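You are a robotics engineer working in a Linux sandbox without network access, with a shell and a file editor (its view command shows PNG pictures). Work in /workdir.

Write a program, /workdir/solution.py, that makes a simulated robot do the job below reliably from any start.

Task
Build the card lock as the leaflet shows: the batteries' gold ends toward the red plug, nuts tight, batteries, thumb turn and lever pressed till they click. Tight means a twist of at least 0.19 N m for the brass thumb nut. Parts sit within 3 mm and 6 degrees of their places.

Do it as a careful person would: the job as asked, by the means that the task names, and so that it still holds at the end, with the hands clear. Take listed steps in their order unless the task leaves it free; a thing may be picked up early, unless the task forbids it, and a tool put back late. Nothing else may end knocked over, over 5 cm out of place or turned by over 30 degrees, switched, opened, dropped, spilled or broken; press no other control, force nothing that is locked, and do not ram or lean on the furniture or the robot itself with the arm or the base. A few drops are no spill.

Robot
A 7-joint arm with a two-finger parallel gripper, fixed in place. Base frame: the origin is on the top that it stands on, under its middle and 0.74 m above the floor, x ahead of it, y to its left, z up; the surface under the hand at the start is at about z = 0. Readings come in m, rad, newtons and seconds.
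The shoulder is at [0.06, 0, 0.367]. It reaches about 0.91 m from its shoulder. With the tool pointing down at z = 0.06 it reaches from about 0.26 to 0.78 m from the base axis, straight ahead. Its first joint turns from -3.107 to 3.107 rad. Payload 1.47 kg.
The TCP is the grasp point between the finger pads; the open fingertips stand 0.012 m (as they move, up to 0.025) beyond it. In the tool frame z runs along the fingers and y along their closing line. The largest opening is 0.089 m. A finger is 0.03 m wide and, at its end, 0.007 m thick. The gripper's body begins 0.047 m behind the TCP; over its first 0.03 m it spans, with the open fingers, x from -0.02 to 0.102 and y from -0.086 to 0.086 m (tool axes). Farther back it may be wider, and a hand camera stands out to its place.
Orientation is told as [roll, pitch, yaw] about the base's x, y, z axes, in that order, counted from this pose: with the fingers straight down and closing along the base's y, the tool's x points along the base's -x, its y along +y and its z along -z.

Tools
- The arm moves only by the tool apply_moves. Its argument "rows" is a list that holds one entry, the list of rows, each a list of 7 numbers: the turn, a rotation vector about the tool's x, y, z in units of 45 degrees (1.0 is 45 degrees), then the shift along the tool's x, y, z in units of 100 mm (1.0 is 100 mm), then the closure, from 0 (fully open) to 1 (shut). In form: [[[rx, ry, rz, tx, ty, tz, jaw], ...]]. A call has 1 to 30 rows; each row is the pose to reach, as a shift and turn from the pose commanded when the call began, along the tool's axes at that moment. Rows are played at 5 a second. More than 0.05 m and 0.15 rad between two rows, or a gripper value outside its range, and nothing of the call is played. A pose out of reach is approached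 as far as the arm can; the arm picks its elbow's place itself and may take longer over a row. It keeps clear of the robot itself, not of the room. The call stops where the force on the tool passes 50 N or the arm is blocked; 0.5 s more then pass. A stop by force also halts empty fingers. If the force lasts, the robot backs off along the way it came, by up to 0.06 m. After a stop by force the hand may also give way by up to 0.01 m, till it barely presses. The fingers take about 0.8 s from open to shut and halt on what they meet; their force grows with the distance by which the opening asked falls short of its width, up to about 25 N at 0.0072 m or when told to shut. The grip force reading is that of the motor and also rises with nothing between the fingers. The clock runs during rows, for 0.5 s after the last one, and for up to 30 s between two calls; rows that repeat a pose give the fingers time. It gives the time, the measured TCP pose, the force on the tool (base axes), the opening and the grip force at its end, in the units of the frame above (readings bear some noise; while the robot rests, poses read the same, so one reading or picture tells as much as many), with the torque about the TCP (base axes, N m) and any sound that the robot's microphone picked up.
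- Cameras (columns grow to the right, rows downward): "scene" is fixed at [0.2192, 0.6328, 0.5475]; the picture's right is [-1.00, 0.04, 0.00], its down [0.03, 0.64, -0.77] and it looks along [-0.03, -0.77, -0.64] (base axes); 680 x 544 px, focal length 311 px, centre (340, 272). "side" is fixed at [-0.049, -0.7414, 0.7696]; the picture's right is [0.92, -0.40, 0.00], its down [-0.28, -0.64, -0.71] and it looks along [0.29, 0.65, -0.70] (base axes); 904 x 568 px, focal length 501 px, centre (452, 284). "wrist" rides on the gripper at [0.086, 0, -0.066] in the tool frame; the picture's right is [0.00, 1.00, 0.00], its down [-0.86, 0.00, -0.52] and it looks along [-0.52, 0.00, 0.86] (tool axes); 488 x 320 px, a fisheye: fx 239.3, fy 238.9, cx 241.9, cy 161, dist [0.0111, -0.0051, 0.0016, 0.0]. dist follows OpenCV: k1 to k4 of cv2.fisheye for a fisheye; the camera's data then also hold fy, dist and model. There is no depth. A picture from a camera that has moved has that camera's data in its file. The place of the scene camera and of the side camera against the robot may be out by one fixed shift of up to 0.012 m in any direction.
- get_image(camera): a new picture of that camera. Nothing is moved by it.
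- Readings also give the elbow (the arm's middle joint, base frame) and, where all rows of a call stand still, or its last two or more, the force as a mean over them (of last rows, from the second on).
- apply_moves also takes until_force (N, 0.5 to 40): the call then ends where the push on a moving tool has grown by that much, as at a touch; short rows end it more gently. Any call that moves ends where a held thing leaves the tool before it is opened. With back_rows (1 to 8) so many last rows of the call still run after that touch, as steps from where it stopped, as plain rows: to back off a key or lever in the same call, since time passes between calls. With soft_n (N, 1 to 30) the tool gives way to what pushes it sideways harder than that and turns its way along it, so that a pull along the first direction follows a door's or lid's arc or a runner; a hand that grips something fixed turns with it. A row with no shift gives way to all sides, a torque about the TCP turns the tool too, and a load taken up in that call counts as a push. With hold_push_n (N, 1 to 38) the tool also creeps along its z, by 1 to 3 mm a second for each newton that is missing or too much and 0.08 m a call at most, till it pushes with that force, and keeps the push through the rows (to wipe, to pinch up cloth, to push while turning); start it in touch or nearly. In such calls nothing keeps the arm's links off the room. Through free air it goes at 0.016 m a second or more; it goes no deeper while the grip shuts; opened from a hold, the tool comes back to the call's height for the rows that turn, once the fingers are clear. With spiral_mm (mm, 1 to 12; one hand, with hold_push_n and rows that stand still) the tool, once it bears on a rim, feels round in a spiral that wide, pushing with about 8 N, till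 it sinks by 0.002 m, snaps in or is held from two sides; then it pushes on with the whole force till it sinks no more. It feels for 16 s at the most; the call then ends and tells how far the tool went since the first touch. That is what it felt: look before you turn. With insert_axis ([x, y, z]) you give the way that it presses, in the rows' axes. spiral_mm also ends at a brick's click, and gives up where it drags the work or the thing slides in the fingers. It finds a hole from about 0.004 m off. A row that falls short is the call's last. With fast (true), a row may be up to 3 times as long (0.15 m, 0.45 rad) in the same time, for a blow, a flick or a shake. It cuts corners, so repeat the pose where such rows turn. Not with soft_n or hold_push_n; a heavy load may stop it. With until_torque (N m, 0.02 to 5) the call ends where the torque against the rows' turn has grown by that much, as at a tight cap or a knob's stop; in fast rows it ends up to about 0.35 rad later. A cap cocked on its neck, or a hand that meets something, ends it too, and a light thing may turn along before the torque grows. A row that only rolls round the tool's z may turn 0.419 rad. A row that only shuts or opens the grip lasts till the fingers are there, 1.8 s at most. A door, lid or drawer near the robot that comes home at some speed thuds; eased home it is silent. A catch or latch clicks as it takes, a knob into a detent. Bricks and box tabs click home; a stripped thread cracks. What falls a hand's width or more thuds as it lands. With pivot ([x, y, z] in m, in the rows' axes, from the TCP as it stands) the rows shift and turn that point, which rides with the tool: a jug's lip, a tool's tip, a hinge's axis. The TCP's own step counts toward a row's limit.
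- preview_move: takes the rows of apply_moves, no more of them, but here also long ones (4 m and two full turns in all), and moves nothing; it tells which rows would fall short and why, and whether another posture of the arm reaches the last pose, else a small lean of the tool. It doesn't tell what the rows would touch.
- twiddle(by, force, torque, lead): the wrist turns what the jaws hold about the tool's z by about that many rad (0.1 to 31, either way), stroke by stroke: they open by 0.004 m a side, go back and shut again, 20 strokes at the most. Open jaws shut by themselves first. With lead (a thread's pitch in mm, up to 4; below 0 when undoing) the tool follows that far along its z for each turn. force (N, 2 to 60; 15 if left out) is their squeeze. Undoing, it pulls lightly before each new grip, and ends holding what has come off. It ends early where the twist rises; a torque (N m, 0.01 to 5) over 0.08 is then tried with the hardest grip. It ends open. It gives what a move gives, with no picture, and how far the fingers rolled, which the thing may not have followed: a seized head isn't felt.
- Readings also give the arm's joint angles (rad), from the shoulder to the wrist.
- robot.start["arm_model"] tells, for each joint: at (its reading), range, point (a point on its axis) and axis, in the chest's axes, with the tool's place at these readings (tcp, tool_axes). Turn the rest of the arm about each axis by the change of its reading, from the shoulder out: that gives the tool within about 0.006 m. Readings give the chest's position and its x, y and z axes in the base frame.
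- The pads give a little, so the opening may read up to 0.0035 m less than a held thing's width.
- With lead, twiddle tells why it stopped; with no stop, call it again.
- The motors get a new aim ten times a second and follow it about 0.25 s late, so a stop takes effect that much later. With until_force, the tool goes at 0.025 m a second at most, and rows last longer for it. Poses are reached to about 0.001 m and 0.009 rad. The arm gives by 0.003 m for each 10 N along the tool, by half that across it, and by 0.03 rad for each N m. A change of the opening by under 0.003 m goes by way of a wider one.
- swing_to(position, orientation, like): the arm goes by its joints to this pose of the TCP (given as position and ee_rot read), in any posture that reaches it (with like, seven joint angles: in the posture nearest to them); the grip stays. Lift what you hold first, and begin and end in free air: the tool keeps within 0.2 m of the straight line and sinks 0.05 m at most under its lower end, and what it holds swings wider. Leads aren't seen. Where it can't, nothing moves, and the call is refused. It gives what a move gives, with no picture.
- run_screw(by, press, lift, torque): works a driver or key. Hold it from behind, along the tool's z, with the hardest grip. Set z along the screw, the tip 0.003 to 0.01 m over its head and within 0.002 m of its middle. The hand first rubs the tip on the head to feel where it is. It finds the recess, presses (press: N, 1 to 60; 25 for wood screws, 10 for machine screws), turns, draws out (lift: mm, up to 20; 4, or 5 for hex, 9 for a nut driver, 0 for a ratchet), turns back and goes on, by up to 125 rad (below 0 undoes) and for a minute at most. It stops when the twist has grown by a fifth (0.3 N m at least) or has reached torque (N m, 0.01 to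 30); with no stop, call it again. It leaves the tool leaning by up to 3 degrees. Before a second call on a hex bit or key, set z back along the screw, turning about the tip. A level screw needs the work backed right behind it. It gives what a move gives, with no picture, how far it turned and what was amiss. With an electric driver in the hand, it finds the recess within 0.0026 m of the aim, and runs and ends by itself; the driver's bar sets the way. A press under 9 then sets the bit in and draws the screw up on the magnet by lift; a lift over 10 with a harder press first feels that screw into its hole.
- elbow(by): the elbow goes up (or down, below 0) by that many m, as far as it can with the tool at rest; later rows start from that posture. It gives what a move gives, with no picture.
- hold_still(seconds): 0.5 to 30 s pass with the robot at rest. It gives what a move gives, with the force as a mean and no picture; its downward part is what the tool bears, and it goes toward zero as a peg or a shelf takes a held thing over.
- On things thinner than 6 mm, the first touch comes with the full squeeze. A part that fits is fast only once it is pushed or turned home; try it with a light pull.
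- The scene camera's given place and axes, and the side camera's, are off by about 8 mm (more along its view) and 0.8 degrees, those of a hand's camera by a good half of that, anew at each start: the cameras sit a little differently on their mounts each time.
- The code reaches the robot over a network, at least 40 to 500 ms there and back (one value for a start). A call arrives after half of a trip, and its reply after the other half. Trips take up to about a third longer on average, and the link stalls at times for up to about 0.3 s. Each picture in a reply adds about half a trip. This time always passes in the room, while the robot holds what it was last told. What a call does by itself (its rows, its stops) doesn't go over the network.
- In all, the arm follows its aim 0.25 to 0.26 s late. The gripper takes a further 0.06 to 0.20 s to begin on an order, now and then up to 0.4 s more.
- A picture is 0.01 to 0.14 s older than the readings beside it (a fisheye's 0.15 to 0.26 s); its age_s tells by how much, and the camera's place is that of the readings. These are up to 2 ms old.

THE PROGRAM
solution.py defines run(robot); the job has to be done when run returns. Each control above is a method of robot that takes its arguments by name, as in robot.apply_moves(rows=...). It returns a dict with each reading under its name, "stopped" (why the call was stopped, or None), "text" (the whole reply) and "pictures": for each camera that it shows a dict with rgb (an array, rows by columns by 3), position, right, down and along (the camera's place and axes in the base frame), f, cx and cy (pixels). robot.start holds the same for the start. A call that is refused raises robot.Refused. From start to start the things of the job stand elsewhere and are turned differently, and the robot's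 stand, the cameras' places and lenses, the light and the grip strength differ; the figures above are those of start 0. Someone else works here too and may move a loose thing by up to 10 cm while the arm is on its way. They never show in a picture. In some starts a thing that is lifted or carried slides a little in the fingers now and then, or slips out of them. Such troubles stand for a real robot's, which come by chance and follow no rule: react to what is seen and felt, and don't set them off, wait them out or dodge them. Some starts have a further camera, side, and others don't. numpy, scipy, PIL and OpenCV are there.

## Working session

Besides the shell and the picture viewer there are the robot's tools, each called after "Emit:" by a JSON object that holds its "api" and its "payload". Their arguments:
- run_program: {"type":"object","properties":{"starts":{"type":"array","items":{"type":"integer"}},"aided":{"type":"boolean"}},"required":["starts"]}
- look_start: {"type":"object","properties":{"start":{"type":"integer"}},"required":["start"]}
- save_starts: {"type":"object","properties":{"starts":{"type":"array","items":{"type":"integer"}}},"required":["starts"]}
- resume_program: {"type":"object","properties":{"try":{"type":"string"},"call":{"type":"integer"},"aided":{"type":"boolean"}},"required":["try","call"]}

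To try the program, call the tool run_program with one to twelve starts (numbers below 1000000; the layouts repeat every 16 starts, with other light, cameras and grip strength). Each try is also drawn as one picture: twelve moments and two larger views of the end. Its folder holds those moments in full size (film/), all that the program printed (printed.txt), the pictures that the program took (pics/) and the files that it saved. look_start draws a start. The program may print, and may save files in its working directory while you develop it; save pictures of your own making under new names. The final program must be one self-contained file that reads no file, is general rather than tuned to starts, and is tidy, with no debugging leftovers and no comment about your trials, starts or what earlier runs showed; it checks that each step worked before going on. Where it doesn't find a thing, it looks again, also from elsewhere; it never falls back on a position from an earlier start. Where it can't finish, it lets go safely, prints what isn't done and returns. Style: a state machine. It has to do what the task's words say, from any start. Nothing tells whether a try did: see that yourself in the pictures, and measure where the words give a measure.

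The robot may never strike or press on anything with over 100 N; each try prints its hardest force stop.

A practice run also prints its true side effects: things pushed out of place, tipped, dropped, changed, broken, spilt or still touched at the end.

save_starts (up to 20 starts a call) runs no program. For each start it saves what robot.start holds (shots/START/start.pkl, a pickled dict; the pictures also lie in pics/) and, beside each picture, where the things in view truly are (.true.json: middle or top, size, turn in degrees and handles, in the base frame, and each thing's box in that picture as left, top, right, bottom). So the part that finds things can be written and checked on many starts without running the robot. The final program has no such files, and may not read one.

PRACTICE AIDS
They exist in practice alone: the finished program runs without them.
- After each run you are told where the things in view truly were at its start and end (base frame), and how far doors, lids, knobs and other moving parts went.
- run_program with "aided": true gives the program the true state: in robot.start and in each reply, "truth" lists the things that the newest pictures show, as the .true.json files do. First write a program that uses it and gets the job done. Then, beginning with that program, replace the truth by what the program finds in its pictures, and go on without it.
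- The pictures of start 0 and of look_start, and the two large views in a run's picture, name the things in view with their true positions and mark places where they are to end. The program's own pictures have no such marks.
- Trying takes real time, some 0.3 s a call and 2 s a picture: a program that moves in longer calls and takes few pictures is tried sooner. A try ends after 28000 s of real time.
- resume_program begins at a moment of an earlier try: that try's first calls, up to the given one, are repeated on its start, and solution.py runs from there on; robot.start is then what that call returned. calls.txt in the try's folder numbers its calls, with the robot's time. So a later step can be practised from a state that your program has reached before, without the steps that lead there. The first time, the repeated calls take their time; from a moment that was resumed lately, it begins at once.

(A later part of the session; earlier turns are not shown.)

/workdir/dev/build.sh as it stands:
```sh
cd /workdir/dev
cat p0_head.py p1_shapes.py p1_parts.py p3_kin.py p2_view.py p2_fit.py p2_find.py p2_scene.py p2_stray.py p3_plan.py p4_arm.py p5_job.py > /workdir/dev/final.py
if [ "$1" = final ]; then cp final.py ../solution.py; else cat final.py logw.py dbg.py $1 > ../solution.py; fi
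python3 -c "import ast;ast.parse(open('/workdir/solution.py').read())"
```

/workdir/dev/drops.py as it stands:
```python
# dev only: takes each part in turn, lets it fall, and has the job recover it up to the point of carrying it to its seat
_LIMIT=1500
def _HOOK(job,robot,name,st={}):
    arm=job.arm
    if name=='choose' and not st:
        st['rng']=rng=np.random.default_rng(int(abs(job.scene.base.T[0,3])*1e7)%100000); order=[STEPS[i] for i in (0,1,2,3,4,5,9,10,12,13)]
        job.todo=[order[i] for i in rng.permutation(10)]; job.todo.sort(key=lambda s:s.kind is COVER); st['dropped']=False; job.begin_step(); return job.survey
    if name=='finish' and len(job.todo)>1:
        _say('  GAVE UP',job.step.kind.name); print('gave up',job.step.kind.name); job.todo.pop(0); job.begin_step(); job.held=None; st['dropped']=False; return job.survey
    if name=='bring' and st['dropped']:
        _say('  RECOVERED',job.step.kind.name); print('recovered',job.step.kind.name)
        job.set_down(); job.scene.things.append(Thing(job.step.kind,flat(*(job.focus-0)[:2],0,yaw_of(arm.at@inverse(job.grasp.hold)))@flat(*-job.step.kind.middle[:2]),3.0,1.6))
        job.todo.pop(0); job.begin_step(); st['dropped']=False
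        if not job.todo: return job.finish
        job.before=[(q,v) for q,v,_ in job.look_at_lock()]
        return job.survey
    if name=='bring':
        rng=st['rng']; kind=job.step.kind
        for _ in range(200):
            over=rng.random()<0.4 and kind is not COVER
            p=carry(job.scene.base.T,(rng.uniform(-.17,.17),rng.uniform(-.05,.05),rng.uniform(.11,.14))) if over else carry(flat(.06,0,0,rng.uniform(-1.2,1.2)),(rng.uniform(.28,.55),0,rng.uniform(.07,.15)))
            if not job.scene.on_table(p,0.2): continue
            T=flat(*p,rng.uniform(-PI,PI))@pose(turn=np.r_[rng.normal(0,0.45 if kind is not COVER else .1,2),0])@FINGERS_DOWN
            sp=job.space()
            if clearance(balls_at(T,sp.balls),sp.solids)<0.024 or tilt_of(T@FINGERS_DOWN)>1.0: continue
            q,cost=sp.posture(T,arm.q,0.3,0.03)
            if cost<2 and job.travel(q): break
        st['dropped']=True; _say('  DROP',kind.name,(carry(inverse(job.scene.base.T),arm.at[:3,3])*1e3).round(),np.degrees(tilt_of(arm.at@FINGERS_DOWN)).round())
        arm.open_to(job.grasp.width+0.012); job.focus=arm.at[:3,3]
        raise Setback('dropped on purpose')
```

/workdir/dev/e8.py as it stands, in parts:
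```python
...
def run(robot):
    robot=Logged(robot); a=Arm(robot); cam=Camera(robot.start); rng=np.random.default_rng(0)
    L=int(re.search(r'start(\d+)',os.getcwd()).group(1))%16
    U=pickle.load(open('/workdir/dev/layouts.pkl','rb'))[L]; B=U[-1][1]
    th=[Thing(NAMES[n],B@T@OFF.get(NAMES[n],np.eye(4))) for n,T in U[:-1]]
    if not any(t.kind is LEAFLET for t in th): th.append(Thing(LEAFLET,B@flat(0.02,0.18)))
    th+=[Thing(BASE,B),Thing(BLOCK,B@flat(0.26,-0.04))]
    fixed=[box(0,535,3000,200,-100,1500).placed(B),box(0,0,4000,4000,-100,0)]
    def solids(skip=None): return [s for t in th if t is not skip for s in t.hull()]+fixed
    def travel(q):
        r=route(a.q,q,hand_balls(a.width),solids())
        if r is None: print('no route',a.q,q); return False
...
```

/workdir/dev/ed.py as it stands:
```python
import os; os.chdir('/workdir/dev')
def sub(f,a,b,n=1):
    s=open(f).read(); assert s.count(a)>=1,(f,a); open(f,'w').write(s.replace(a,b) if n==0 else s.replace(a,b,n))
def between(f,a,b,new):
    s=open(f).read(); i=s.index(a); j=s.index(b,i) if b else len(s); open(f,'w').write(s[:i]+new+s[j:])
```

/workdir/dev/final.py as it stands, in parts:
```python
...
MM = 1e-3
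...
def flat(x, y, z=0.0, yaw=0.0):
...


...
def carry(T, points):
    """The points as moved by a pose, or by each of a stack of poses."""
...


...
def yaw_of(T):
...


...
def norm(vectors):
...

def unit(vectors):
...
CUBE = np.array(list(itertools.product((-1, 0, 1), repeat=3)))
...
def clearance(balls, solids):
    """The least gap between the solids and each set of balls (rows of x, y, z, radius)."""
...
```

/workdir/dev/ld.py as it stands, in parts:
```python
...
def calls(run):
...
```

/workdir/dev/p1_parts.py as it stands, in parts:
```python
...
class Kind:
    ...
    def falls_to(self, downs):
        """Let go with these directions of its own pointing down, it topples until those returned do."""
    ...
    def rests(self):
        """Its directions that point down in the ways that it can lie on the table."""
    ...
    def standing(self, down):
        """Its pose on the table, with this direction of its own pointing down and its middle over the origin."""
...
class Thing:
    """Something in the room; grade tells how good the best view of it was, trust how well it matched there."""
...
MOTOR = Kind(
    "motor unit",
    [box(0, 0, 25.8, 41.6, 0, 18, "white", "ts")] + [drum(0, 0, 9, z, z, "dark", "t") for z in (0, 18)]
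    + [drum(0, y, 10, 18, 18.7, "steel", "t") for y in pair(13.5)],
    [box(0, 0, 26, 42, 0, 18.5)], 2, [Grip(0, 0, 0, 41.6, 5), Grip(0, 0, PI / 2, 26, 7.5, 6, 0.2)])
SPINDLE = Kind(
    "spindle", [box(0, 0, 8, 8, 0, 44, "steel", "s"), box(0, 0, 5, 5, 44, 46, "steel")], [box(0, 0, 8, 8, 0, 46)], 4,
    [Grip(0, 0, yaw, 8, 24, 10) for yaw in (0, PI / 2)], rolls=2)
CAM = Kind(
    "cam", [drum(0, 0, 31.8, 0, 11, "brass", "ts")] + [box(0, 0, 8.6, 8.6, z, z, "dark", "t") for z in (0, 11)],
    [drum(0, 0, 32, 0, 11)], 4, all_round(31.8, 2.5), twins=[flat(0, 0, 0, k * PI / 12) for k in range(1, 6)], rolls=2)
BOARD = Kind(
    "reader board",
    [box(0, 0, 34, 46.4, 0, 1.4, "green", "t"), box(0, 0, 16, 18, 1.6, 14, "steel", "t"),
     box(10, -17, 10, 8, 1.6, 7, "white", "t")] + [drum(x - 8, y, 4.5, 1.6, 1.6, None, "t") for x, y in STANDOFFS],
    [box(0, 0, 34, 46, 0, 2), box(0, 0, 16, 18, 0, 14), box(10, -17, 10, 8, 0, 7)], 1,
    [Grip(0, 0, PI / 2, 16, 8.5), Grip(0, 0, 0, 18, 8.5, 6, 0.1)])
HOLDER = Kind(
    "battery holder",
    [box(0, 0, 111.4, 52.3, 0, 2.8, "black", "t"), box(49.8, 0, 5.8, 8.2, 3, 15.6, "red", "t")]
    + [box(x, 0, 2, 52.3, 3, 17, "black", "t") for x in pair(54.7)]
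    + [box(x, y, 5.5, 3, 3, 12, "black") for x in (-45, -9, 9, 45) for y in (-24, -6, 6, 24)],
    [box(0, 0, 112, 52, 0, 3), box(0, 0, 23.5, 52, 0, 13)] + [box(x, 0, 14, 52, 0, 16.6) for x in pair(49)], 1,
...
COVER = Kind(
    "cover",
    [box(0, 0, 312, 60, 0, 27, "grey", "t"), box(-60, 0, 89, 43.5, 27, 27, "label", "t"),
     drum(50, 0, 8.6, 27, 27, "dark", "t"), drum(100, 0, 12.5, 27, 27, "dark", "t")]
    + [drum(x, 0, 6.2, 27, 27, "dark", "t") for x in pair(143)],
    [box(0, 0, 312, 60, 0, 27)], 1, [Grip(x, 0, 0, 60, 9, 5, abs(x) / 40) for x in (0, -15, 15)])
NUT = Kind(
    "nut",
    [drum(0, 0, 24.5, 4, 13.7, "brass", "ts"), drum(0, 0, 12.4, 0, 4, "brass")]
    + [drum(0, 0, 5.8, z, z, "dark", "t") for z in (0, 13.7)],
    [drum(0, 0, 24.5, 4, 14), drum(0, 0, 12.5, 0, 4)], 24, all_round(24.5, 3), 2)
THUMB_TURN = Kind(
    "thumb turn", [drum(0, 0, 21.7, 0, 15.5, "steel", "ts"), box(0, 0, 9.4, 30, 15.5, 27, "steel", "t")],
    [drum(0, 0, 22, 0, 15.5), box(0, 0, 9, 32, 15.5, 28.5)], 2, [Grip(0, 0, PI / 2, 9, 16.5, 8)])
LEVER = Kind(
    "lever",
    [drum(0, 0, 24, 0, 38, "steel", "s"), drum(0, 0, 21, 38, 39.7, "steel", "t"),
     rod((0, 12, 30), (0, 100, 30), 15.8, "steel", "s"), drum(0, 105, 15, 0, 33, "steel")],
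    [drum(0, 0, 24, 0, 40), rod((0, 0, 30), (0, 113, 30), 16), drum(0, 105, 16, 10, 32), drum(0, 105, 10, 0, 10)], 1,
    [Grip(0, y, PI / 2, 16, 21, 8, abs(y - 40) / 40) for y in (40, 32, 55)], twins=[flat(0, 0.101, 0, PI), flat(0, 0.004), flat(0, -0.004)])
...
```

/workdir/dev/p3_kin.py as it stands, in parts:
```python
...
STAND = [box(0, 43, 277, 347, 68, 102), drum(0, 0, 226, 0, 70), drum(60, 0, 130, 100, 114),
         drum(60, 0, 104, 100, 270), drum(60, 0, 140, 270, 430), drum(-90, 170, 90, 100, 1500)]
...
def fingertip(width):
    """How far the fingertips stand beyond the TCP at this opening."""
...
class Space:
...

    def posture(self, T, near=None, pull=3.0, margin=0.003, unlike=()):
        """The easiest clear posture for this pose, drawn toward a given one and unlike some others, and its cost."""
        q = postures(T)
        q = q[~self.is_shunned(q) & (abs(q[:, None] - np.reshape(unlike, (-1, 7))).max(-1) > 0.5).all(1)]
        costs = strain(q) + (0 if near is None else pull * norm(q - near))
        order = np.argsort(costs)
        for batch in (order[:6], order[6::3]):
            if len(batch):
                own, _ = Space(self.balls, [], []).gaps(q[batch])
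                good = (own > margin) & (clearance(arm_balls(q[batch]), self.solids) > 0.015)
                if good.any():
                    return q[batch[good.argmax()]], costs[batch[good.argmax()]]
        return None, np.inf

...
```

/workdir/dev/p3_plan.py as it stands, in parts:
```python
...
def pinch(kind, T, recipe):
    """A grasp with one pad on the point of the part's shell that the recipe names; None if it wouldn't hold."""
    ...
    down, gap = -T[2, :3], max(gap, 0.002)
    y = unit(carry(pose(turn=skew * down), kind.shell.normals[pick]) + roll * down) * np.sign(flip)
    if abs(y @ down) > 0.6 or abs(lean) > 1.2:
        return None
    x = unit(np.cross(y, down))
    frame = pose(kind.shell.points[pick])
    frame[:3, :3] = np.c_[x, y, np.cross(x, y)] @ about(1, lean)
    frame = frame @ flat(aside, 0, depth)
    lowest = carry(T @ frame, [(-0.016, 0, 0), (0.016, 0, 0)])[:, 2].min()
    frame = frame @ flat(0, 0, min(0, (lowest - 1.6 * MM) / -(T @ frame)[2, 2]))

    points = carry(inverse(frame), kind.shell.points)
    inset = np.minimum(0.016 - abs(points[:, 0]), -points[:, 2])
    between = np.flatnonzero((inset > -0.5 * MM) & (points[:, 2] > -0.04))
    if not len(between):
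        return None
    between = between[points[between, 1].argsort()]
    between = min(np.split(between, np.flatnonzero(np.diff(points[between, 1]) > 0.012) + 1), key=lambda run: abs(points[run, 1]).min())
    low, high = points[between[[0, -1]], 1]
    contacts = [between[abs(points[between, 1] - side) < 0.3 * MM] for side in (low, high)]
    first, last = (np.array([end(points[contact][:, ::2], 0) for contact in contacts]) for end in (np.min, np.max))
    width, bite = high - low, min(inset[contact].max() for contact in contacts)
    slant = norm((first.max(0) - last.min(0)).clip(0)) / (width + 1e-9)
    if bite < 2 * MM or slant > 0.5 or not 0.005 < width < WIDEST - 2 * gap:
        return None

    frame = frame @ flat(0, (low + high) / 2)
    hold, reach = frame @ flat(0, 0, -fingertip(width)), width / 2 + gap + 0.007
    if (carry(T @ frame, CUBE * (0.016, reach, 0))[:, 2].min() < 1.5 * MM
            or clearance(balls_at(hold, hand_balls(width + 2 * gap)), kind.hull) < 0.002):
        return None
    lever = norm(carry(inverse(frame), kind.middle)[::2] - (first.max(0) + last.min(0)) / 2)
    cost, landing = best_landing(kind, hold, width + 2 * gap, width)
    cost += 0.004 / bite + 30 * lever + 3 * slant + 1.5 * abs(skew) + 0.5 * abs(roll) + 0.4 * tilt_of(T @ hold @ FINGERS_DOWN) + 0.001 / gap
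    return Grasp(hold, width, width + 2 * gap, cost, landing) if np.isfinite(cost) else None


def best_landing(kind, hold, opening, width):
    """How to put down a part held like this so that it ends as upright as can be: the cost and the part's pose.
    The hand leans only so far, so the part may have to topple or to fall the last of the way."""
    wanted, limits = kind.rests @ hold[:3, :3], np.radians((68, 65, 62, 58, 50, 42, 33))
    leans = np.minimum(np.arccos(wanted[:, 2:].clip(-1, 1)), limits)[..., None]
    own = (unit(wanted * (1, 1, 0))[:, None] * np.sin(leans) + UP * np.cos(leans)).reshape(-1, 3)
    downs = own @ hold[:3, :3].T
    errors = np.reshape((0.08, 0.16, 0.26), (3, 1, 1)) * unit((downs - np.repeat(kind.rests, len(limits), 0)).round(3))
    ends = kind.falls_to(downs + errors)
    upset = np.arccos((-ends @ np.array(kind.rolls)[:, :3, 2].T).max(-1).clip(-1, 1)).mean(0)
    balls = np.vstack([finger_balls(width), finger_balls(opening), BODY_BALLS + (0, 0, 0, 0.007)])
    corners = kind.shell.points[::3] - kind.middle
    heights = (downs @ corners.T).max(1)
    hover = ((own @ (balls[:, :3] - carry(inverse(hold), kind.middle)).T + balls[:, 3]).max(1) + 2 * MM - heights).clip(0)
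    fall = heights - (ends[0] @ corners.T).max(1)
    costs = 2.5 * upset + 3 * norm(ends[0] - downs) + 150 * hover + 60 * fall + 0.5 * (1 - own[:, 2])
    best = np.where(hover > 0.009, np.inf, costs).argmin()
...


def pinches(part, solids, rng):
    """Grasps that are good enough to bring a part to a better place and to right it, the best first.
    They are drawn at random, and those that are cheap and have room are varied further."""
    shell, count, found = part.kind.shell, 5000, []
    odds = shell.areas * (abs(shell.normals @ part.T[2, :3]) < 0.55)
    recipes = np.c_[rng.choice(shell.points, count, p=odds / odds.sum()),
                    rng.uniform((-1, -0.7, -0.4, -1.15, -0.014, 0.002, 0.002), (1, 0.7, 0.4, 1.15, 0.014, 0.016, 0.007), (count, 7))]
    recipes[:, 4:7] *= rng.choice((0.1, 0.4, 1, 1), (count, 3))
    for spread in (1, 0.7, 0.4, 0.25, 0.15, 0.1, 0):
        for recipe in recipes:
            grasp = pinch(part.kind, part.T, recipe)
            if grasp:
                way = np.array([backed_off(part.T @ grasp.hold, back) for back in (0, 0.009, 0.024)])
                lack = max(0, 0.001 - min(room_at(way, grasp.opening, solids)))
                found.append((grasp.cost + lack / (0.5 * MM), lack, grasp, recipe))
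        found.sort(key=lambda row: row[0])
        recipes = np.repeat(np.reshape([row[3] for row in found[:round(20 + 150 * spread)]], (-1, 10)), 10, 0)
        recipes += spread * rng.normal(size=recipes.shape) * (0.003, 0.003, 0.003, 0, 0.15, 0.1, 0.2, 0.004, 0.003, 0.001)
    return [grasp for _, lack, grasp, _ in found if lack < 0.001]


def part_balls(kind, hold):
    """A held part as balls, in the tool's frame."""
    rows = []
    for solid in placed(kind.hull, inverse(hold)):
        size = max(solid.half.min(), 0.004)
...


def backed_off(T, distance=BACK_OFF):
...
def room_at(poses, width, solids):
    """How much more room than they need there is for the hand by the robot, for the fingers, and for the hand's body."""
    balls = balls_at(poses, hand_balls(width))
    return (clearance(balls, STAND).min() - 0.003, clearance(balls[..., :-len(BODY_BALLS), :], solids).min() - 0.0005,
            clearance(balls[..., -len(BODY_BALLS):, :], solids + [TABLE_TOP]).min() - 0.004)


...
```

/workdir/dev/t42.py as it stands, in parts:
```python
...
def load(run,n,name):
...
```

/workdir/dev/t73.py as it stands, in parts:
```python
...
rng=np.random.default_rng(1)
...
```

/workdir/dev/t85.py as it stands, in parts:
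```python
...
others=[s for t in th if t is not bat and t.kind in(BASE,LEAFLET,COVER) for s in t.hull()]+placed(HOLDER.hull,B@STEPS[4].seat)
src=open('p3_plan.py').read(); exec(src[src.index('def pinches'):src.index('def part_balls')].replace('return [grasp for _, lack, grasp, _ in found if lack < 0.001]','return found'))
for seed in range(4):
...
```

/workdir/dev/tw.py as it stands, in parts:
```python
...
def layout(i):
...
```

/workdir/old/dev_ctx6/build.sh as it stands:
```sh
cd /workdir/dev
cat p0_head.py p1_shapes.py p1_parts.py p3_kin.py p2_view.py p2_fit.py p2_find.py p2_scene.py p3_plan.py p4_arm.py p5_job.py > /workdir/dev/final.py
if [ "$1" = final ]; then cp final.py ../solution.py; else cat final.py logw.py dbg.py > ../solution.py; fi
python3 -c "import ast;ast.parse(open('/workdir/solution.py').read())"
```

```bash
cd /workdir/dev; cat > t95.py <<'E'
exec(open('/workdir/dev/tw.py').read())
for kind in (LEVER,THUMB_TURN,NUT,MOTOR,BOARD,SPINDLE,CAM,HOLDER):
    out=[]
    for ax in ((1,0),(0,1),(0,-1)):
        a=np.radians(np.arange(0,90)); d=np.c_[np.sin(a)*ax[0],np.sin(a)*ax[1],-np.cos(a)]; e=kind.falls_to(d); out.append((e[:,2]>-.99).argmax())
    print(kind.name,kind.middle*1e3,out)
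T=LEVER.standing(LEVER.rests[LEVER.rests[:,0].argmin()]); 
for s in range(3):
  G=pinches(Thing(LEVER,flat(.4,0)@T),[],np.random.default_rng(s))
  for g in G[:3]: print(f'c{g.cost:.2f} w{g.width*1e3:.0f} o{g.opening*1e3:.0f}',g.landing[2,:3],carry(g.hold,(0,0,fingertip(g.width)))*1e3,g.hold[:3,2])
E
timeout 200 python3 t95.py
```

```text
lever [ 0.   44.63 24.  ] [np.int64(21), np.int64(70), np.int64(68)]
thumb turn [-0.   -0.   14.35] [np.int64(38), np.int64(38), np.int64(38)]
nut [-0.    0.    8.16] [np.int64(72), np.int64(72), np.int64(72)]
motor unit [-0.   -0.    9.25] [np.int64(55), np.int64(67), np.int64(67)]
reader board [ 0.43 -0.7   3.29] [np.int64(79), np.int64(83), np.int64(82)]
spindle [ 0.  0. 23.] [np.int64(10), np.int64(10), np.int64(10)]
cam [-0.   0.   5.5] [np.int64(72), np.int64(72), np.int64(72)]
battery holder [-0.   -0.    5.61] [np.int64(85), np.int64(78), np.int64(78)]
c3.07 w24 o33 [ 0.14 -0.15  0.98] [-1.38  0.15  0.14] [-0.91  0.03 -0.41]
c3.07 w24 o34 [ 0.13 -0.16  0.98] [-2.78  0.19  0.51] [-0.95  0.02 -0.3 ]
c3.09 w24 o30 [ 0.06 -0.18  0.98] [-4.23  0.22  0.  ] [-0.93  0.03 -0.37]
c2.55 w16 o23 [0.22 0.   0.98] [-2.26 44.23 29.49] [-0.98 -0.03 -0.22]
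c2.60 w16 o23 [0.17 0.1  0.98] [-3.34 46.14 29.29] [-0.98 -0.06 -0.21]
c2.65 w16 o23 [0.17 0.12 0.98] [-3.53 46.29 29.26] [-0.98 -0.06 -0.2 ]
c3.15 w24 o40 [ 0.1  -0.18  0.98] [-4.38  0.32 -2.3 ] [-0.93  0.04 -0.38]
c3.26 w24 o39 [ 0.08 -0.21  0.98] [-3.8   0.29 -2.22] [-0.94  0.04 -0.35]
c3.28 w24 o40 [ 0.12 -0.2   0.97] [-4.48  0.5  -3.52] [-0.95  0.03 -0.31]
```

```bash
cd /workdir/dev; python3 - <<'E'
exec(open('/workdir/dev/ed.py').read())
f='p3_plan.py'
sub(f,'''    errors = np.reshape((0.08, 0.16, 0.26), (3, 1, 1)) * unit((downs - np.repeat(kind.rests, len(limits), 0)).round(3))
    ends = kind.falls_to(downs + errors)
''','''    ends = kind.falls_to(downs + np.reshape((0, 0.1, 0.18, 0.26), (4, 1, 1)) * unit((downs - kind.falls_to(downs)).round(3)))
''')
sub(f,'''    wanted, limits = kind.rests @ hold[:3, :3], np.radians((68, 65, 62, 58, 50, 42, 33))
    leans = np.minimum(np.arccos(wanted[:, 2:].clip(-1, 1)), limits)[..., None]
''','''    wanted = kind.rests @ hold[:3, :3]
    leans = np.minimum(np.arccos(wanted[:, 2:].clip(-1, 1)), np.radians((68, 65, 62, 58, 50, 42, 33)))[..., None]
''')
E
timeout 200 python3 t95.py | tail -9; timeout 350 python3 t73.py THUMB_TURN SPINDLE BOARD
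```

```text
c3.00 w16 o21 [0.14 0.12 0.98] [-3.5  33.18 29.17] [-0.97 -0.06 -0.23]
c3.02 w16 o23 [0.14 0.11 0.98] [-2.04 34.74 29.48] [-0.97 -0.06 -0.23]
c3.03 w16 o23 [0.13 0.12 0.98] [-3.22 33.18 29.19] [-0.97 -0.06 -0.24]
c2.98 w16 o22 [ 0.11 -0.04  0.99] [ 2.54 48.6  30.74] [-0.9   0.36 -0.26]
c3.00 w16 o23 [ 0.11 -0.05  0.99] [ 3.17 48.46 31.01] [-0.88  0.4  -0.26]
c3.03 w16 o22 [ 0.11 -0.05  0.99] [ 2.88 48.9  30.68] [-0.9   0.36 -0.26]
c3.04 w24 o33 [ 0.09 -0.16  0.98] [-2.27  0.2  -0.79] [-0.89  0.04 -0.45]
c3.06 w24 o38 [ 0.14 -0.16  0.98] [-2.4   0.12  1.29] [-0.96  0.01 -0.29]
c3.06 w24 o33 [ 0.05 -0.17  0.98] [-1.19  0.2  -0.39] [-0.91  0.04 -0.42]
thumb turn 90 [1. 0. 0.] -> c1.3 w32 gap5 lean 32 58 lands 0 ends 0 hover -0.0 7s
thumb turn 90 [0.95 0.3  0.  ] -> c2.0 w33 gap8 lean 18 68 lands 4 ends 0 hover 0.2 6s
thumb turn 90 [ 0.95 -0.3  -0.  ] -> c2.0 w33 gap2 lean 25 65 lands 0 ends 0 hover 0.0 6s
thumb turn 98 [ 0.94  0.3  -0.14] -> c2.9 w33 gap6 lean 22 62 lands 14 ends 0 hover 2.2 6s
thumb turn 98 [ 0.94 -0.3  -0.14] -> c3.0 w33 gap2 lean 42 42 lands 14 ends 0 hover -0.0 5s
thumb turn 116 [ 0.9   0.   -0.45] -> c4.2 w34 gap4 lean 30 65 lands 22 ends 0 hover -0.0 5s
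thumb turn 72 [0.   0.95 0.31] -> c1.0 w22 gap7 lean 10 62 lands 0 ends 0 hover -0.0 8s
thumb turn 180 [ 0.  0. -1.] -> c4.7 w22 gap6 lean 41 65 lands 74 ends 72 hover -0.0 11s
spindle 90 [1. 0. 0.] -> c1.8 w8 gap4 lean 60 30 lands 0 ends 0 hover -0.0 3s
reader board 127 [ 0.8  0.  -0.6] -> c3.2 w46 gap6 lean 41 62 lands 24 ends 0 hover 0.0 6s
reader board 180 [ 0.  0. -1.] -> c5.5 w47 gap4 lean 34 62 lands 84 ends 127 hover 0.9 5s
reader board 135 [-0.71  0.   -0.71] -> c3.5 w46 gap5 lean 41 65 lands 29 ends 0 hover 0.0 5s
```

```bash
cd /workdir/dev; python3 - <<'E'
exec(open('/workdir/dev/ed.py').read())
f='p3_plan.py'
sub(f,'150 * hover + 60 * fall','150 * (hover + fall)')
E
timeout 200 python3 t95.py | tail -9; timeout 350 python3 t73.py BOARD HOLDER BATTERY CAM
```

```text
c4.35 w24 o34 [ 0.1  -0.19  0.98] [-3.52  0.51 -3.14] [-0.93  0.04 -0.38]
c4.46 w24 o34 [ 0.13 -0.17  0.98] [-4.08  0.25 -3.2 ] [-0.93  0.03 -0.35]
c4.47 w24 o33 [ 0.12 -0.18  0.98] [-3.48  0.18 -2.84] [-0.93  0.03 -0.36]
c3.57 w16 o29 [0.15 0.1  0.98] [-1.89 51.52 29.56] [-0.97 -0.05 -0.23]
c3.76 w16 o23 [0.18 0.16 0.97] [-3.65 49.14 29.28] [-0.98 -0.07 -0.19]
c3.90 w16 o23 [0.18 0.17 0.97] [-3.35 48.67 29.35] [-0.98 -0.07 -0.19]
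c4.68 w24 o34 [ 0.14 -0.16  0.98] [-1.23  0.51 -4.65] [-0.91  0.04 -0.41]
c4.76 w24 o34 [ 0.13 -0.16  0.98] [-1.15  0.49 -5.48] [-0.91  0.04 -0.42]
c4.76 w25 o34 [ 0.1  -0.16  0.98] [-1.72  0.56 -4.97] [-0.93  0.03 -0.37]
reader board 127 [ 0.8  0.  -0.6] -> c3.6 w46 gap6 lean 40 65 lands 21 ends 0 hover -0.0 5s
reader board 180 [ 0.  0. -1.] -> c6.4 w46 gap6 lean 2 51 lands 127 ends 127 hover -0.0 5s
reader board 135 [-0.71  0.   -0.71] -> c4.4 w46 gap7 lean 39 65 lands 31 ends 0 hover 0.0 5s
battery holder 90 [1. 0. 0.] -> c1.5 w52 gap3 lean 56 34 lands 0 ends 0 hover 0.2 6s
battery holder 90 [0. 1. 0.] -> c1.4 w14 gap6 lean 32 58 lands 0 ends 0 hover 0.0 5s
battery holder 180 [ 0.  0. -1.] -> c2.3 w52 gap6 lean 42 50 lands 88 ends 90 hover -0.0 5s
battery holder 90 [ 0. -1.  0.] -> c1.4 w14 gap6 lean 51 39 lands 0 ends 0 hover -0.0 5s
battery holder 90 [-1.  0.  0.] -> c1.3 w52 gap6 lean 57 33 lands 0 ends 0 hover -0.0 6s
battery 90 [1. 0. 0.] -> c1.6 w14 gap7 lean 26 64 lands 1 ends 1 hover 0.5 8s
battery 90 [-1.  0.  0.] -> c1.6 w14 gap7 lean 55 35 lands 1 ends 1 hover 0.0 8s
cam 90 [1.   0.04 0.  ] -> c1.9 w32 gap5 lean 24 65 lands 1 ends 0 hover 3.8 11s
```

```bash
cd /workdir/dev; python3 - <<'E'
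exec(open('/workdir/dev/ed.py').read())
f='p3_plan.py'
sub(f,'carry(T @ frame, [(-0.016, 0, 0), (0.016, 0, 0)])[:, 2].min()','carry(T @ frame, CUBE * (0.016, gap + 0.007, 0))[:, 2].min()')
sub(f,'''.max(-1).clip(-1, 1)).mean(0)
''','''.max(-1).clip(-1, 1))
''')
sub(f,'costs = 2.5 * upset + 3 *','costs = 2.5 * np.maximum(upset, upset[0]).mean(0) + 3 *')
E
sed -i 's/for s in range(3)/for s in range(6)/; s/G\[:3\]/G[:1]/' t95.py; timeout 200 python3 t95.py | tail -6; timeout 350 python3 t73.py HOLDER
```

```text
c3.13 w16 o23 [ 0.09 -0.01  1.  ] [-1.77 37.64 29.46] [-0.95  0.13 -0.29]
c3.06 w16 o27 [ 0.11 -0.    0.99] [-3.26 42.42 29.06] [-0.96  0.04 -0.27]
c2.92 w24 o36 [ 0.11 -0.03  0.99] [ 7.56 -2.14  4.86] [-0.61  0.17 -0.77]
c2.87 w16 o22 [ 0.09 -0.    1.  ] [-3.7  42.79 28.86] [-0.96  0.04 -0.29]
c3.22 w16 o21 [ 0.08 -0.02  1.  ] [-0.79 44.97 29.64] [-0.94  0.19 -0.3 ]
c3.08 w16 o22 [ 0.1  -0.06  0.99] [ 3.58 53.63 31.11] [-0.84  0.47 -0.26]
battery holder 90 [1. 0. 0.] -> c1.3 w52 gap6 lean 55 35 lands 0 ends 0 hover 0.6 7s
battery holder 90 [0. 1. 0.] -> c1.4 w68 gap6 lean 30 60 lands 0 ends 0 hover -0.0 5s
battery holder 180 [ 0.  0. -1.] -> c5.1 w53 gap6 lean 44 46 lands 90 ends 90 hover -0.0 5s
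battery holder 90 [ 0. -1.  0.] -> c1.4 w14 gap9 lean 24 66 lands 0 ends 0 hover -0.0 5s
battery holder 90 [-1.  0.  0.] -> c1.3 w52 gap7 lean 58 32 lands 0 ends 0 hover -0.0 6s
```

```bash
cd /workdir/dev; python3 - <<'E'
exec(open('/workdir/dev/ed.py').read())
f='p3_plan.py'
sub(f,'min(inset[contact].max() for contact in contacts)','min(inset[contact].mean() for contact in contacts)')
sub(f,'if bite < 2 * MM or','if bite < 1.5 * MM or')
sub(f,'cost += 0.004 / bite','cost += 0.003 / bite')
E
timeout 100 python3 t95.py | tail -6; (timeout 450 python3 t73.py THUMB_TURN NUT SPINDLE BOARD MOTOR > /tmp/o1 &  timeout 450 python3 t75.py 2 3 4 > /tmp/o2; wait); cat /tmp/o1 /tmp/o2
```

```text
c3.10 w22 o31 [-0.  0.  1.] [ 5.27 -2.23 33.82] [-0.79  0.33 -0.52]
c3.00 w16 o21 [ 0.08 -0.    1.  ] [-2.67 48.01 28.98] [-0.94  0.05 -0.35]
c3.63 w16 o21 [ 0.1  -0.04  0.99] [ 1.34 44.57 30.62] [-0.89  0.36 -0.28]
c3.05 w16 o21 [ 0.1  -0.    0.99] [-3.98 44.12 28.86] [-0.96  0.03 -0.28]
c4.02 w24 o37 [ 0.09 -0.13  0.99] [-4.28  0.21 -0.19] [-0.94  0.01 -0.34]
c3.24 w16 o22 [ 0.1  -0.    0.99] [-3.56 49.74 28.97] [-0.96  0.02 -0.28]
thumb turn 90 [1. 0. 0.] -> c1.5 w32 gap7 lean 27 63 lands 0 ends 0 hover -0.0 16s
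thumb turn 90 [0.95 0.3  0.  ] -> c2.2 w34 gap3 lean 17 65 lands 8 ends 0 hover -0.0 15s
thumb turn 90 [ 0.95 -0.3  -0.  ] -> c1.8 w34 gap6 lean 25 65 lands 0 ends 0 hover 0.6 16s
thumb turn 98 [ 0.94  0.3  -0.14] -> c2.7 w33 gap7 lean 25 65 lands 8 ends 0 hover 1.3 16s
thumb turn 98 [ 0.94 -0.3  -0.14] -> c2.8 w34 gap6 lean 16 65 lands 17 ends 0 hover -0.0 16s
thumb turn 116 [ 0.9   0.   -0.45] -> c3.4 w33 gap7 lean 32 65 lands 19 ends 0 hover -0.0 16s
thumb turn 72 [0.   0.95 0.31] -> c1.2 w22 gap6 lean 7 65 lands 0 ends 0 hover -0.0 19s
thumb turn 180 [ 0.  0. -1.] -> c5.1 w22 gap4 lean 40 65 lands 75 ends 72 hover 0.4 27s
nut 90 [1.   0.05 0.  ] -> c2.1 w24 gap7 lean 16 65 lands 9 ends 0 hover 0.9 19s
nut 180 [ 0.  0. -1.] -> c6.4 w25 gap5 lean 66 24 lands 90 ends 90 hover 5.5 12s
spindle 90 [1. 0. 0.] -> c3.1 w8 gap7 lean 43 47 lands 0 ends 0 hover -0.0 3s
reader board 127 [ 0.8  0.  -0.6] -> c3.8 w46 gap7 lean 39 65 lands 23 ends 0 hover 0.0 5s
reader board 180 [ 0.  0. -1.] -> c6.5 w46 gap7 lean 9 44 lands 127 ends 127 hover 0.0 4s
reader board 135 [-0.71  0.   -0.71] -> c4.3 w46 gap7 lean 41 65 lands 29 ends 0 hover -0.0 4s
motor unit 90 [1. 0. 0.] -> c1.5 w42 gap6 lean 33 57 lands 0 ends 0 hover 0.1 5s
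motor unit 90 [0. 1. 0.] -> c1.3 w26 gap8 lean 25 65 lands 0 ends 0 hover -0.0 6s
motor unit 180 [ 0.  0. -1.] -> c5.3 w26 gap7 lean 24 66 lands 90 ends 90 hover -0.0 5s
2 ['reader board ROUGH [ 69. 245.] c2.1 w24 lean7 9s', 'battery holder ROUGH [179.  79.] c1.7 w14 lean16 12s', 'battery - [151. -58.]  14s']
3 ['battery holder ROUGH [201.  65.] c2.2 w14 lean1 12s', 'battery ROUGH [166. 203.] c1.3 w50 lean7 12s']
4 ['battery holder ROUGH [190.  60.] c2.1 w14 lean0 12s', 'battery ROUGH [509. 105.] c1.2 w50 lean9 12s']
```

```bash
cd /workdir/dev; python3 - <<'E'
exec(open('/workdir/dev/tw.py').read())
B,th=layout(2); print(B[:3,3],np.degrees(yaw_of(B)))
for t in th: print(t.kind.name,(t.T[:3,3]*1e3).round(),np.degrees(yaw_of(t.T)).round())
E
timeout 300 python3 t85.py 2>&1 | cut -c1-200 | head -40; ls ../shots/2/pics
```

```text
[ 0.23 -0.2   0.  ] -90.0
spindle [ 186. -460.    4.] -90.0
cam [ 168. -547.    0.] 172.0
motor unit [ 104. -462.    0.] 103.0
reader board [ 69. 245.   0.] 142.0
battery holder [179.  79.   0.] -92.0
cover [ 383. -198.    0.] -92.0
battery [226. 112.  -3.] 125.0
battery [372.   3.   0.] -157.0
battery [151. -58.   0.] -126.0
battery [436. 107.   0.] -61.0
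nut [222. 257.   0.] -37.0
nut [ 363. -500.    0.] -143.0
thumb turn [ 133. -361.    0.] 74.0
lever [ 420. -561.    0.] -100.0
leaflet [ 442. -215.    0.] -90.0
lock base [ 226. -200.    0.] -90.0
spindle's block [ 186. -460.    0.] -90.0
1411 0
15.8 6.2 w49 [ 0.56 -0.58  0.02] [-191.63   11.58   -0.23    5.67] [-5.19  3.4  -4.11] [-0.19  0.02 -0.98] [ 0.98 -0.04 -0.19] 209
     stand 0 [ -4.  56. -40.  16.] [ 152. -115.   67.] -2.2
     others 21 [ 93.   0. -79.  25.] [257. -64.  87.] -0.1
17.2 6.9 w49 [ 0.56 -0.58  0.02] [-183.01   11.23   -0.6     5.38] [-5.93  4.47 -3.35] [-0.18  0.03 -0.98] [ 0.98 -0.04 -0.18] 199
     stand 0 [ -4.  56. -40.  16.] [ 151. -115.   67.] -2.9
     others 21 [ 93.   0. -79.  25.] [256. -64.  88.] 0.7
18.1 7.5 w50 [ 0.47 -0.53  0.01] [-189.09    6.05    8.76    9.59] [-6.46 -0.01 -4.53] [-0.19  0.02 -0.98] [ 0.98 -0.1  -0.19] 214
     stand 0 [ -4.  61. -42.  16.] [ 151. -119.   69.] -3.5
     others 21 [ 93.   0. -79.  25.] [259. -69.  87.] -0.5
ways 0 0 []
1371 0
6.9 1.3 w49 [-0.92 -0.62  0.01] [-120.98   -7.22    7.29    2.33] [ 0.38 -0.13  1.74] [-0.12 -0.01 -0.99] [ 0.99 -0.01 -0.12] 152
     stand 0 [ -4.  53. -39.  16.] [ 158. -110.   66.] 3.4
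     others 4 [  6. -37. -24.  10.] [167. -21.  49.] 0.4
8.3 2.0 w48 [-0.92 -0.66  0.  ] [-122.69   -7.79    7.69    2.41] [-0.98 -0.61  1.57] [-0.12 -0.01 -0.99] [ 0.99  0.03 -0.12] 154
     stand 0 [ -4. -52. -39.  16.] [156.  -5.  65.] 2.0
     others 4 [  6.  36. -24.  10.] [167. -94.  49.] -0.1
8.7 2.3 w49 [-0.92 -0.63  0.02] [-113.05   -8.42    6.6     2.56] [-1.29  1.99 -0.31] [-0.11 -0.02 -0.99] [ 0.99  0.   -0.11] 144
     stand 0 [ -4. -53. -39.  16.] [156.  -4.  65.] 1.7
     others 4 [  6. -37. -24.  10.] [164. -20.  49.] 2.5
ways 0 0 []
1411 0
8.0 2.0 w49 [ 0.   -0.62  0.03] [-161.41   11.25   11.67    7.77] [-1.04  3.07  0.28] [-0.16  0.03 -0.99] [ 0.99 -0.   -0.16] 187
     stand 0 [ -4.  58. -41.  16.] [ 156. -118.   67.] 2.0
     others 4 [  6.  42. -26.  10.] [ 164. -101.   51.] 3.6
10.3 3.4 w49 [ 0.   -0.6   0.02] [-159.83   11.54   13.03    7.48] [-2.37  2.11 -0.47] [-0.16  0.02 -0.99] [ 0.99 -0.03 -0.16] 184
     stand 0 [ -4.  58. -41.  16.] [ 155. -117.   67.] 0.6
     others 4 [ 10. -38. -12.   6.] [167. -21.  38.] 2.6
10.3 3.1 w49 [ 0.   -0.63  0.03] [-184.18    8.88   10.91    7.1 ] [-2.15  4.03 -1.41] [-0.18  0.02 -0.98] [ 0.98  0.01 -0.18] 200
     stand 0 [ -4. -57. -41.  16.] [155.  -2.  70.] 0.9
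     others 21 [ 93.   0. -79.  25.] [258. -60.  88.] 2.6
ways 0 0 []
1562 0
15.2 5.6 w50 [-0.78 -0.51  0.01] [-156.72   -6.75    6.61    1.5 ] [-4.1  -4.28 -0.9 ] [-0.16  0.01 -0.99] [ 0.98 -0.12 -0.16] 192
     stand 0 [ -4.  53. -39.  16.] [ 153. -111.   67.] -1.1
     others 4 [  6. -37. -24.  10.] [171. -22.  49.] -3.8
15.4 5.9 w50 [-0.78 -0.55  0.01] [-129.15   -9.02    6.34    1.32] [-4.95 -0.83  0.96] [-0.13  0.   -0.99] [ 0.99 -0.08 -0.13] 161
     stand 0 [ -4.  53. -39.  16.] [ 152. -111.   66.] -1.9
     others 4 [  6. -37. -24.  10.] [167. -22.  49.] -0.3
000_scene.json
000_scene.png
000_scene.true.json
000_side.json
000_side.png
000_side.true.json
000_wrist.json
000_wrist.png
000_wrist.true.json
```

```bash
cd /workdir/dev; python3 - <<'E'
exec(open('/workdir/dev/ed.py').read())
f='p3_plan.py'
between(f,'def pinches','def part_balls','''def pinches(part, solids, rng):
    """Grasps that are good enough to bring a part to a better place and to right it, the best first.
    They are drawn at random, and those that are cheap and have room are varied further, for longer where it is tight."""
    shell, count, found = part.kind.shell, 5000, []
    odds = shell.areas * (abs(shell.normals @ part.T[2, :3]) < 0.55)
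    recipes = np.c_[rng.choice(shell.points, count, p=odds / odds.sum()),
                    rng.uniform((-1, -0.7, -0.4, -1.15, -0.014, 0.002, 0.002), (1, 0.7, 0.4, 1.15, 0.014, 0.016, 0.007), (count, 7))]
    recipes[:, 4:7] *= rng.choice((0.1, 0.4, 1, 1), (count, 3))
    for generation in range(30):
        for recipe in recipes:
            grasp = pinch(part.kind, part.T, recipe)
            if grasp:
                way = np.array([backed_off(part.T @ grasp.hold, back) for back in (0, 0.009, 0.024)])
                lack = max(0, 0.001 - min(room_at(way, grasp.opening, solids)))
                found.append((grasp.cost + lack / (0.5 * MM), lack, grasp, recipe))
        found.sort(key=lambda row: row[0])
        if not found or generation > 6 and found[0][1] < 0.2 * MM:
            break
        recipes = np.repeat([row[3] for row in found[:round(20 + 150 * 0.6 ** generation)]], 10, 0)
        spreads = rng.choice((0.1, 0.3, 1), (len(recipes), 1)) * (rng.random(recipes.shape) < 0.6)
        recipes += spreads * rng.normal(size=recipes.shape) * (0.003, 0.003, 0.003, 0, 0.15, 0.1, 0.2, 0.004, 0.003, 0.001)
    return [grasp for _, lack, grasp, _ in found if lack < 0.001]


''')
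sub(f,'clearance(balls, STAND).min() - 0.003','clearance(balls, STAND).min() - 0.002')
E
timeout 400 python3 t85.py 2>&1 | cut -c1-200 | grep -v "^  *st\|^  *oth" | head -40;  timeout 100 python3 t95.py | tail -6
```

```text
2667 4
4.1 0.1 w49 [ 0.36 -0.63  0.01] [-156.09   15.99    6.54    3.98] [0.93 1.11 1.29] [-0.16  0.01 -0.99] [ 0.99  0.01 -0.16] 185
5.5 0.6 w48 [ 0.36 -0.65  0.01] [-170.65   15.54    7.17    4.5 ] [0.41 0.64 0.97] [-0.17  0.01 -0.99] [ 0.99  0.02 -0.17] 198
5.8 0.8 w48 [ 0.36 -0.65  0.01] [-166.32   16.2     6.91    4.43] [0.5  0.48 1.38] [-0.17  0.01 -0.99] [ 0.99  0.02 -0.17] 192
ways 4 0 []
2539 93
4.2 0.2 w49 [-0.92 -0.63  0.  ] [-125.3    -8.54    7.05    2.59] [0.88 1.06 0.88] [-0.12 -0.   -0.99] [ 0.99  0.   -0.12] 157
4.4 0.3 w49 [-0.92 -0.63  0.  ] [-134.08   -8.13    5.19    2.23] [0.68 1.28 0.84] [-0.13 -0.   -0.99] [ 0.99 -0.   -0.13] 162
4.6 0.3 w48 [-0.92 -0.64  0.  ] [-146.28   -8.56    5.16    2.23] [0.79 0.78 1.57] [-0.15 -0.   -0.99] [ 0.99  0.01 -0.15] 162
ways 93 17 [(array([ 0.46,  0.24, -1.04,  2.87, -2.68, -0.29,  2.11]), np.float64(3.0)), (array([ 0.47,  0.26, -1.02,  2.85, -2.69, -0.31,  2.15]), np.float64(2.9))]
2788 23
4.1 0.0 w49 [ 0.24 -0.63  0.02] [-154.61   11.71   11.28    2.73] [1.   1.05 1.32] [-0.15  0.02 -0.99] [ 0.99  0.01 -0.15] 182
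4.6 0.3 w49 [ 0.24 -0.62  0.04] [-141.4    12.09   12.07    3.91] [0.75 1.43 1.96] [-0.14  0.04 -0.99] [ 0.99 -0.01 -0.14] 164
4.7 0.4 w49 [ 0.24 -0.62  0.04] [-141.4    12.03   12.      3.91] [0.63 1.51 1.9 ] [-0.14  0.04 -0.99] [ 0.99 -0.01 -0.14] 164
ways 23 3 [(array([ 0.38,  0.26, -0.99,  2.85, -2.67, -0.33,  2.08]), np.float64(2.9)), (array([ 0.3 ,  0.25, -0.93,  2.84, -2.69, -0.33,  2.08]), np.float64(3.0))]
2830 3
4.2 0.1 w49 [ 0.69 -0.63  0.02] [-159.64   15.74   12.03    5.98] [1.37 1.46 0.89] [-0.16  0.02 -0.99] [ 0.99  0.   -0.16] 186
5.1 0.6 w49 [ 0.69 -0.63  0.02] [-159.64   16.22   12.03    5.98] [1.86 1.03 1.02] [-0.16  0.02 -0.99] [ 0.99  0.   -0.16] 190
5.3 0.6 w49 [ 0.69 -0.63  0.01] [-128.77   15.86   11.25    5.1 ] [0.35 1.47 0.65] [-0.13  0.01 -0.99] [ 0.99  0.01 -0.13] 157
ways 3 2 [(array([ 0.38,  0.26, -0.97,  2.84, -2.69, -0.33,  2.11]), np.float64(2.9)), (array([ 0.38,  0.26, -0.97,  2.84, -2.69, -0.33,  2.11]), np.float64(2.9))]
c2.94 w22 o32 [-0.  0.  1.] [ 6.13 -2.53 32.82] [-0.75  0.31 -0.58]
c2.81 w16 o21 [ 0.07 -0.    1.  ] [-2.66 43.45 28.98] [-0.93  0.05 -0.36]
c3.40 w16 o25 [ 0.1  -0.01  0.99] [-3.63 32.83 28.96] [-0.96  0.05 -0.28]
c2.87 w16 o21 [ 0.08 -0.    1.  ] [-2.58 42.87 29.01] [-0.93  0.05 -0.35]
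c3.78 w16 o22 [0.15 0.1  0.98] [  4.97 104.04  -2.24] [-0.78 -0.09 -0.63]
c2.47 w23 o34 [-0.  0.  1.] [ 5.87 -1.33 32.97] [-0.66  0.16 -0.73]
```

```bash
cd /workdir/dev; python3 - <<'E'
exec(open('/workdir/dev/ed.py').read())
f='p3_plan.py'
sub(f,'(inset > -0.5 * MM) & (points[:, 2] > -0.04)','(inset > -0.5 * MM - kind.radius / 25) & (points[:, 2] > -0.04)')
sub(f,'''    contacts = [between[abs(points[between, 1] - side) < 0.3 * MM] for side in (low, high)]
''','''    contacts = [between[(abs(points[between, 1] - side) < 0.3 * MM) & (inset[between] > 0)] for side in (low, high)]
    if not all(map(len, contacts)):
        return None
''')
sub('p3_kin.py','pull=3.0, margin=0.003,','pull=3.0, margin=0.002,')
E
(timeout 400 python3 t85.py 2>&1 | cut -c1-100 | grep "^ways" > /tmp/o1;  timeout 100 python3 t95.py | tail -6 >> /tmp/o1) &  timeout 450 python3 t73.py HOLDER BOARD COVER NUT > /tmp/o2; wait; cat /tmp/o1 /tmp/o2
```

```text
ways 14 14 [(array([ 0.39,  0.26, -0.99,  2.84, -2.67, -0.33,  2.08]), np.float64(2.8)), (array([ 0.
ways 119 101 [(array([ 0.5 ,  0.27, -1.04,  2.85, -2.68, -0.31,  2.15]), np.float64(2.9)), (array([ 
ways 121 121 [(array([ 0.41,  0.24, -1.  ,  2.86, -2.69, -0.3 ,  2.11]), np.float64(2.9)), (array([ 
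ways 4 4 [(array([ 0.42,  0.26, -1.  ,  2.85, -2.68, -0.32,  2.11]), np.float64(2.9)), (array([ 0.36
c3.31 w16 o22 [ 0.1  -0.    0.99] [-3.51 48.58 28.98] [-0.96  0.02 -0.28]
c3.35 w16 o29 [ 0.1  -0.01  0.99] [-1.65 47.9  29.52] [-0.96  0.11 -0.28]
c3.49 w16 o26 [0.14 0.08 0.99] [-1.33 44.21 29.68] [-0.97 -0.05 -0.23]
c2.91 w16 o20 [ 0.03 -0.    1.  ] [-2.19 39.56 29.05] [-0.92  0.04 -0.4 ]
c4.30 w16 o24 [0.12 0.1  0.99] [  3.79 104.43  -2.81] [-0.84 -0.08 -0.54]
c3.79 w16 o27 [0.1  0.02 0.99] [-1.25 65.48 29.64] [-0.96 -0.04 -0.28]
battery holder 90 [1. 0. 0.] -> c1.6 w52 gap6 lean 57 33 lands 0 ends 0 hover -0.0 6s
battery holder 90 [0. 1. 0.] -> c2.2 w14 gap4 lean 22 68 lands 0 ends 0 hover -0.0 5s
battery holder 180 [ 0.  0. -1.] -> c5.3 w52 gap5 lean 22 68 lands 90 ends 90 hover -0.0 5s
battery holder 90 [ 0. -1.  0.] -> c2.0 w14 gap8 lean 29 61 lands 0 ends 0 hover -0.0 5s
battery holder 90 [-1.  0.  0.] -> c1.6 w52 gap6 lean 53 37 lands 0 ends 0 hover 0.3 6s
reader board 127 [ 0.8  0.  -0.6] -> c3.8 w46 gap4 lean 41 65 lands 21 ends 0 hover 0.2 6s
reader board 180 [ 0.  0. -1.] -> c6.4 w46 gap9 lean 5 48 lands 127 ends 127 hover -0.0 6s
reader board 135 [-0.71  0.   -0.71] -> c4.3 w46 gap5 lean 40 65 lands 30 ends 0 hover 0.0 6s
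cover 90 [1. 0. 0.] -> c1.6 w61 gap6 lean 39 51 lands 0 ends 0 hover -0.0 5s
cover 90 [0. 1. 0.] -> c4.8 w27 gap7 lean 1 1 lands 90 ends 90 hover -0.0 3s
cover 180 [ 0.  0. -1.] -> c5.1 w61 gap6 lean 24 66 lands 90 ends 90 hover -0.0 4s
cover 90 [ 0. -1.  0.] -> c4.8 w27 gap7 lean 7 7 lands 90 ends 90 hover -0.0 3s
cover 90 [-1.  0.  0.] -> c1.8 w61 gap5 lean 45 45 lands 0 ends 0 hover -0.0 5s
nut 90 [1.   0.05 0.  ] -> c2.1 w25 gap7 lean 17 65 lands 8 ends 0 hover 0.1 26s
nut 180 [ 0.  0. -1.] -> c6.2 w24 gap7 lean 66 24 lands 90 ends 90 hover 3.0 19s
```

```bash
cd /workdir/dev; python3 - <<'E'
exec(open('/workdir/dev/ed.py').read())
f='p3_plan.py'
sub(f,'costs = 2.5 * np.maximum(upset, upset[0]).mean(0) + 3 *','costs = 3 * upset[0] + 2.5 * np.maximum(upset, upset[0]).mean(0) + 3 *')
f='drops.py'
sub(f,'_LIMIT=1500\n','')
sub(f,"job.todo=[order[i] for i in rng.permutation(10)]; job.todo.sort(key=lambda s:s.kind is COVER);","job.todo=[order[i] for i in rng.permutation(10)]; job.todo.sort(key=lambda s:{LEVER:0,SPINDLE:0,MOTOR:0,CAM:0,COVER:1}.get(s.kind,2));")
s=open(f).read()+'''
if int(_os.getcwd().split('start')[-1].split('/')[0] if 'start' in _os.getcwd() else 0) in (97,101,104,106,111): _LIMIT=1700
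else: _HOOK=None
'''
open(f,'w').write(s)
E
timeout 200 python3 t73.py COVER; bash build.sh drops.py; grep -l . ../runs/032_start80/printed.txt; ls ../runs/032_start80
```

```text
cover 90 [1. 0. 0.] -> c1.5 w60 gap6 lean 49 41 lands 0 ends 0 hover -0.0 4s
cover 90 [0. 1. 0.] -> c5.0 w27 gap6 lean 1 62 lands 29 ends 0 hover -0.0 3s
cover 180 [ 0.  0. -1.] -> c9.9 w60 gap8 lean 30 60 lands 90 ends 90 hover -0.0 4s
cover 90 [ 0. -1.  0.] -> c5.2 w27 gap7 lean 1 62 lands 27 ends 0 hover 0.1 3s
cover 90 [-1.  0.  0.] -> c1.5 w61 gap4 lean 61 29 lands 0 ends 0 hover -0.0 4s
../runs/032_start80/printed.txt
calls.pkl
calls.txt
film
film.png
log.txt
pics
printed.txt
snap
solution.py
```

```bash
cd /workdir/dev; python3 - <<'E'
exec(open('/workdir/dev/ed.py').read())
import pickle, numpy as np
U=pickle.load(open('layouts.pkl','rb')); P=np.array([U[i][-1][1][:2,3] for i in range(16)]); print(P.round(3), np.sort(np.linalg.norm(P[:,None]-P,axis=2),1)[:,1].round(3))
f='drops.py'
between(f,"\nif int(_os.getcwd()",None,'')
sub(f,"    arm=job.arm\n",f"""    arm=job.arm
    if job.datum is None or norm(np.array({P.round(4).tolist()})-job.scene.base.T[:2,3]).argmin() not in _HARNESS: return
    globals()['_LIMIT']=1700
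""")
open(f,'a').write('_HARNESS=(1,5,8,10,15)\n')
E
bash build.sh drops.py
```

```text
[[ 0.276 -0.05 ]
 [ 0.276 -0.15 ]
 [ 0.226 -0.2  ]
 [ 0.276 -0.2  ]
 [ 0.276 -0.15 ]
 [ 0.276 -0.1  ]
 [ 0.276 -0.15 ]
 [ 0.276 -0.2  ]
 [ 0.276 -0.25 ]
 [ 0.226 -0.15 ]
 [ 0.276 -0.15 ]
 [ 0.276  0.15 ]
 [ 0.23  -0.159]
 [ 0.301 -0.089]
 [ 0.276  0.15 ]
 [ 0.276 -0.15 ]] [0.047 0.    0.041 0.    0.    0.027 0.    0.    0.05  0.01  0.    0.
 0.01  0.027 0.    0.   ]
```

```bash
cd /workdir/dev; python3 - <<'E'
exec(open('/workdir/dev/ed.py').read())
import pickle, numpy as np
U=pickle.load(open('layouts.pkl','rb'))
P=np.array([[ (U[i][-1][1]@T)[:2,3] for n,T in U[i][:-1] if n=='lever handle'][0] for i in range(16)]); print(np.sort(np.linalg.norm(P[:,None]-P,axis=2),1)[:,1].round(3))
f='drops.py'
between(f,"    if job.datum is None or","    globals()",f"""    if 'on' not in _ON: _ON['on']=[norm(np.array({P.round(4).tolist()})-t['centre'][:2]).argmin() in _HARNESS for t in robot.start['truth'] if t['name']=='lever handle']==[True]
    if not _ON['on']: return
""")
open(f,'a').write('_ON={}\n')
E
bash build.sh drops.py; python3 - <<'E'
import pickle
c=pickle.load(open('/workdir/runs/032_start80/calls.pkl','rb')); print([(t['name'],t['centre']) for t in c[2]['truth'] if 'lever' in t['name']])
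E
grep -o "np.array(\[\[[^]]*\]" drops.py
```

```text
[0.075 0.036 0.074 0.07  0.036 0.067 0.077 0.077 0.091 0.051 0.067 0.127
 0.051 0.082 0.127 0.113]
[('lever handle', [0.4, -0.387, 0.02])]
np.array([[0.4, -0.387]
```

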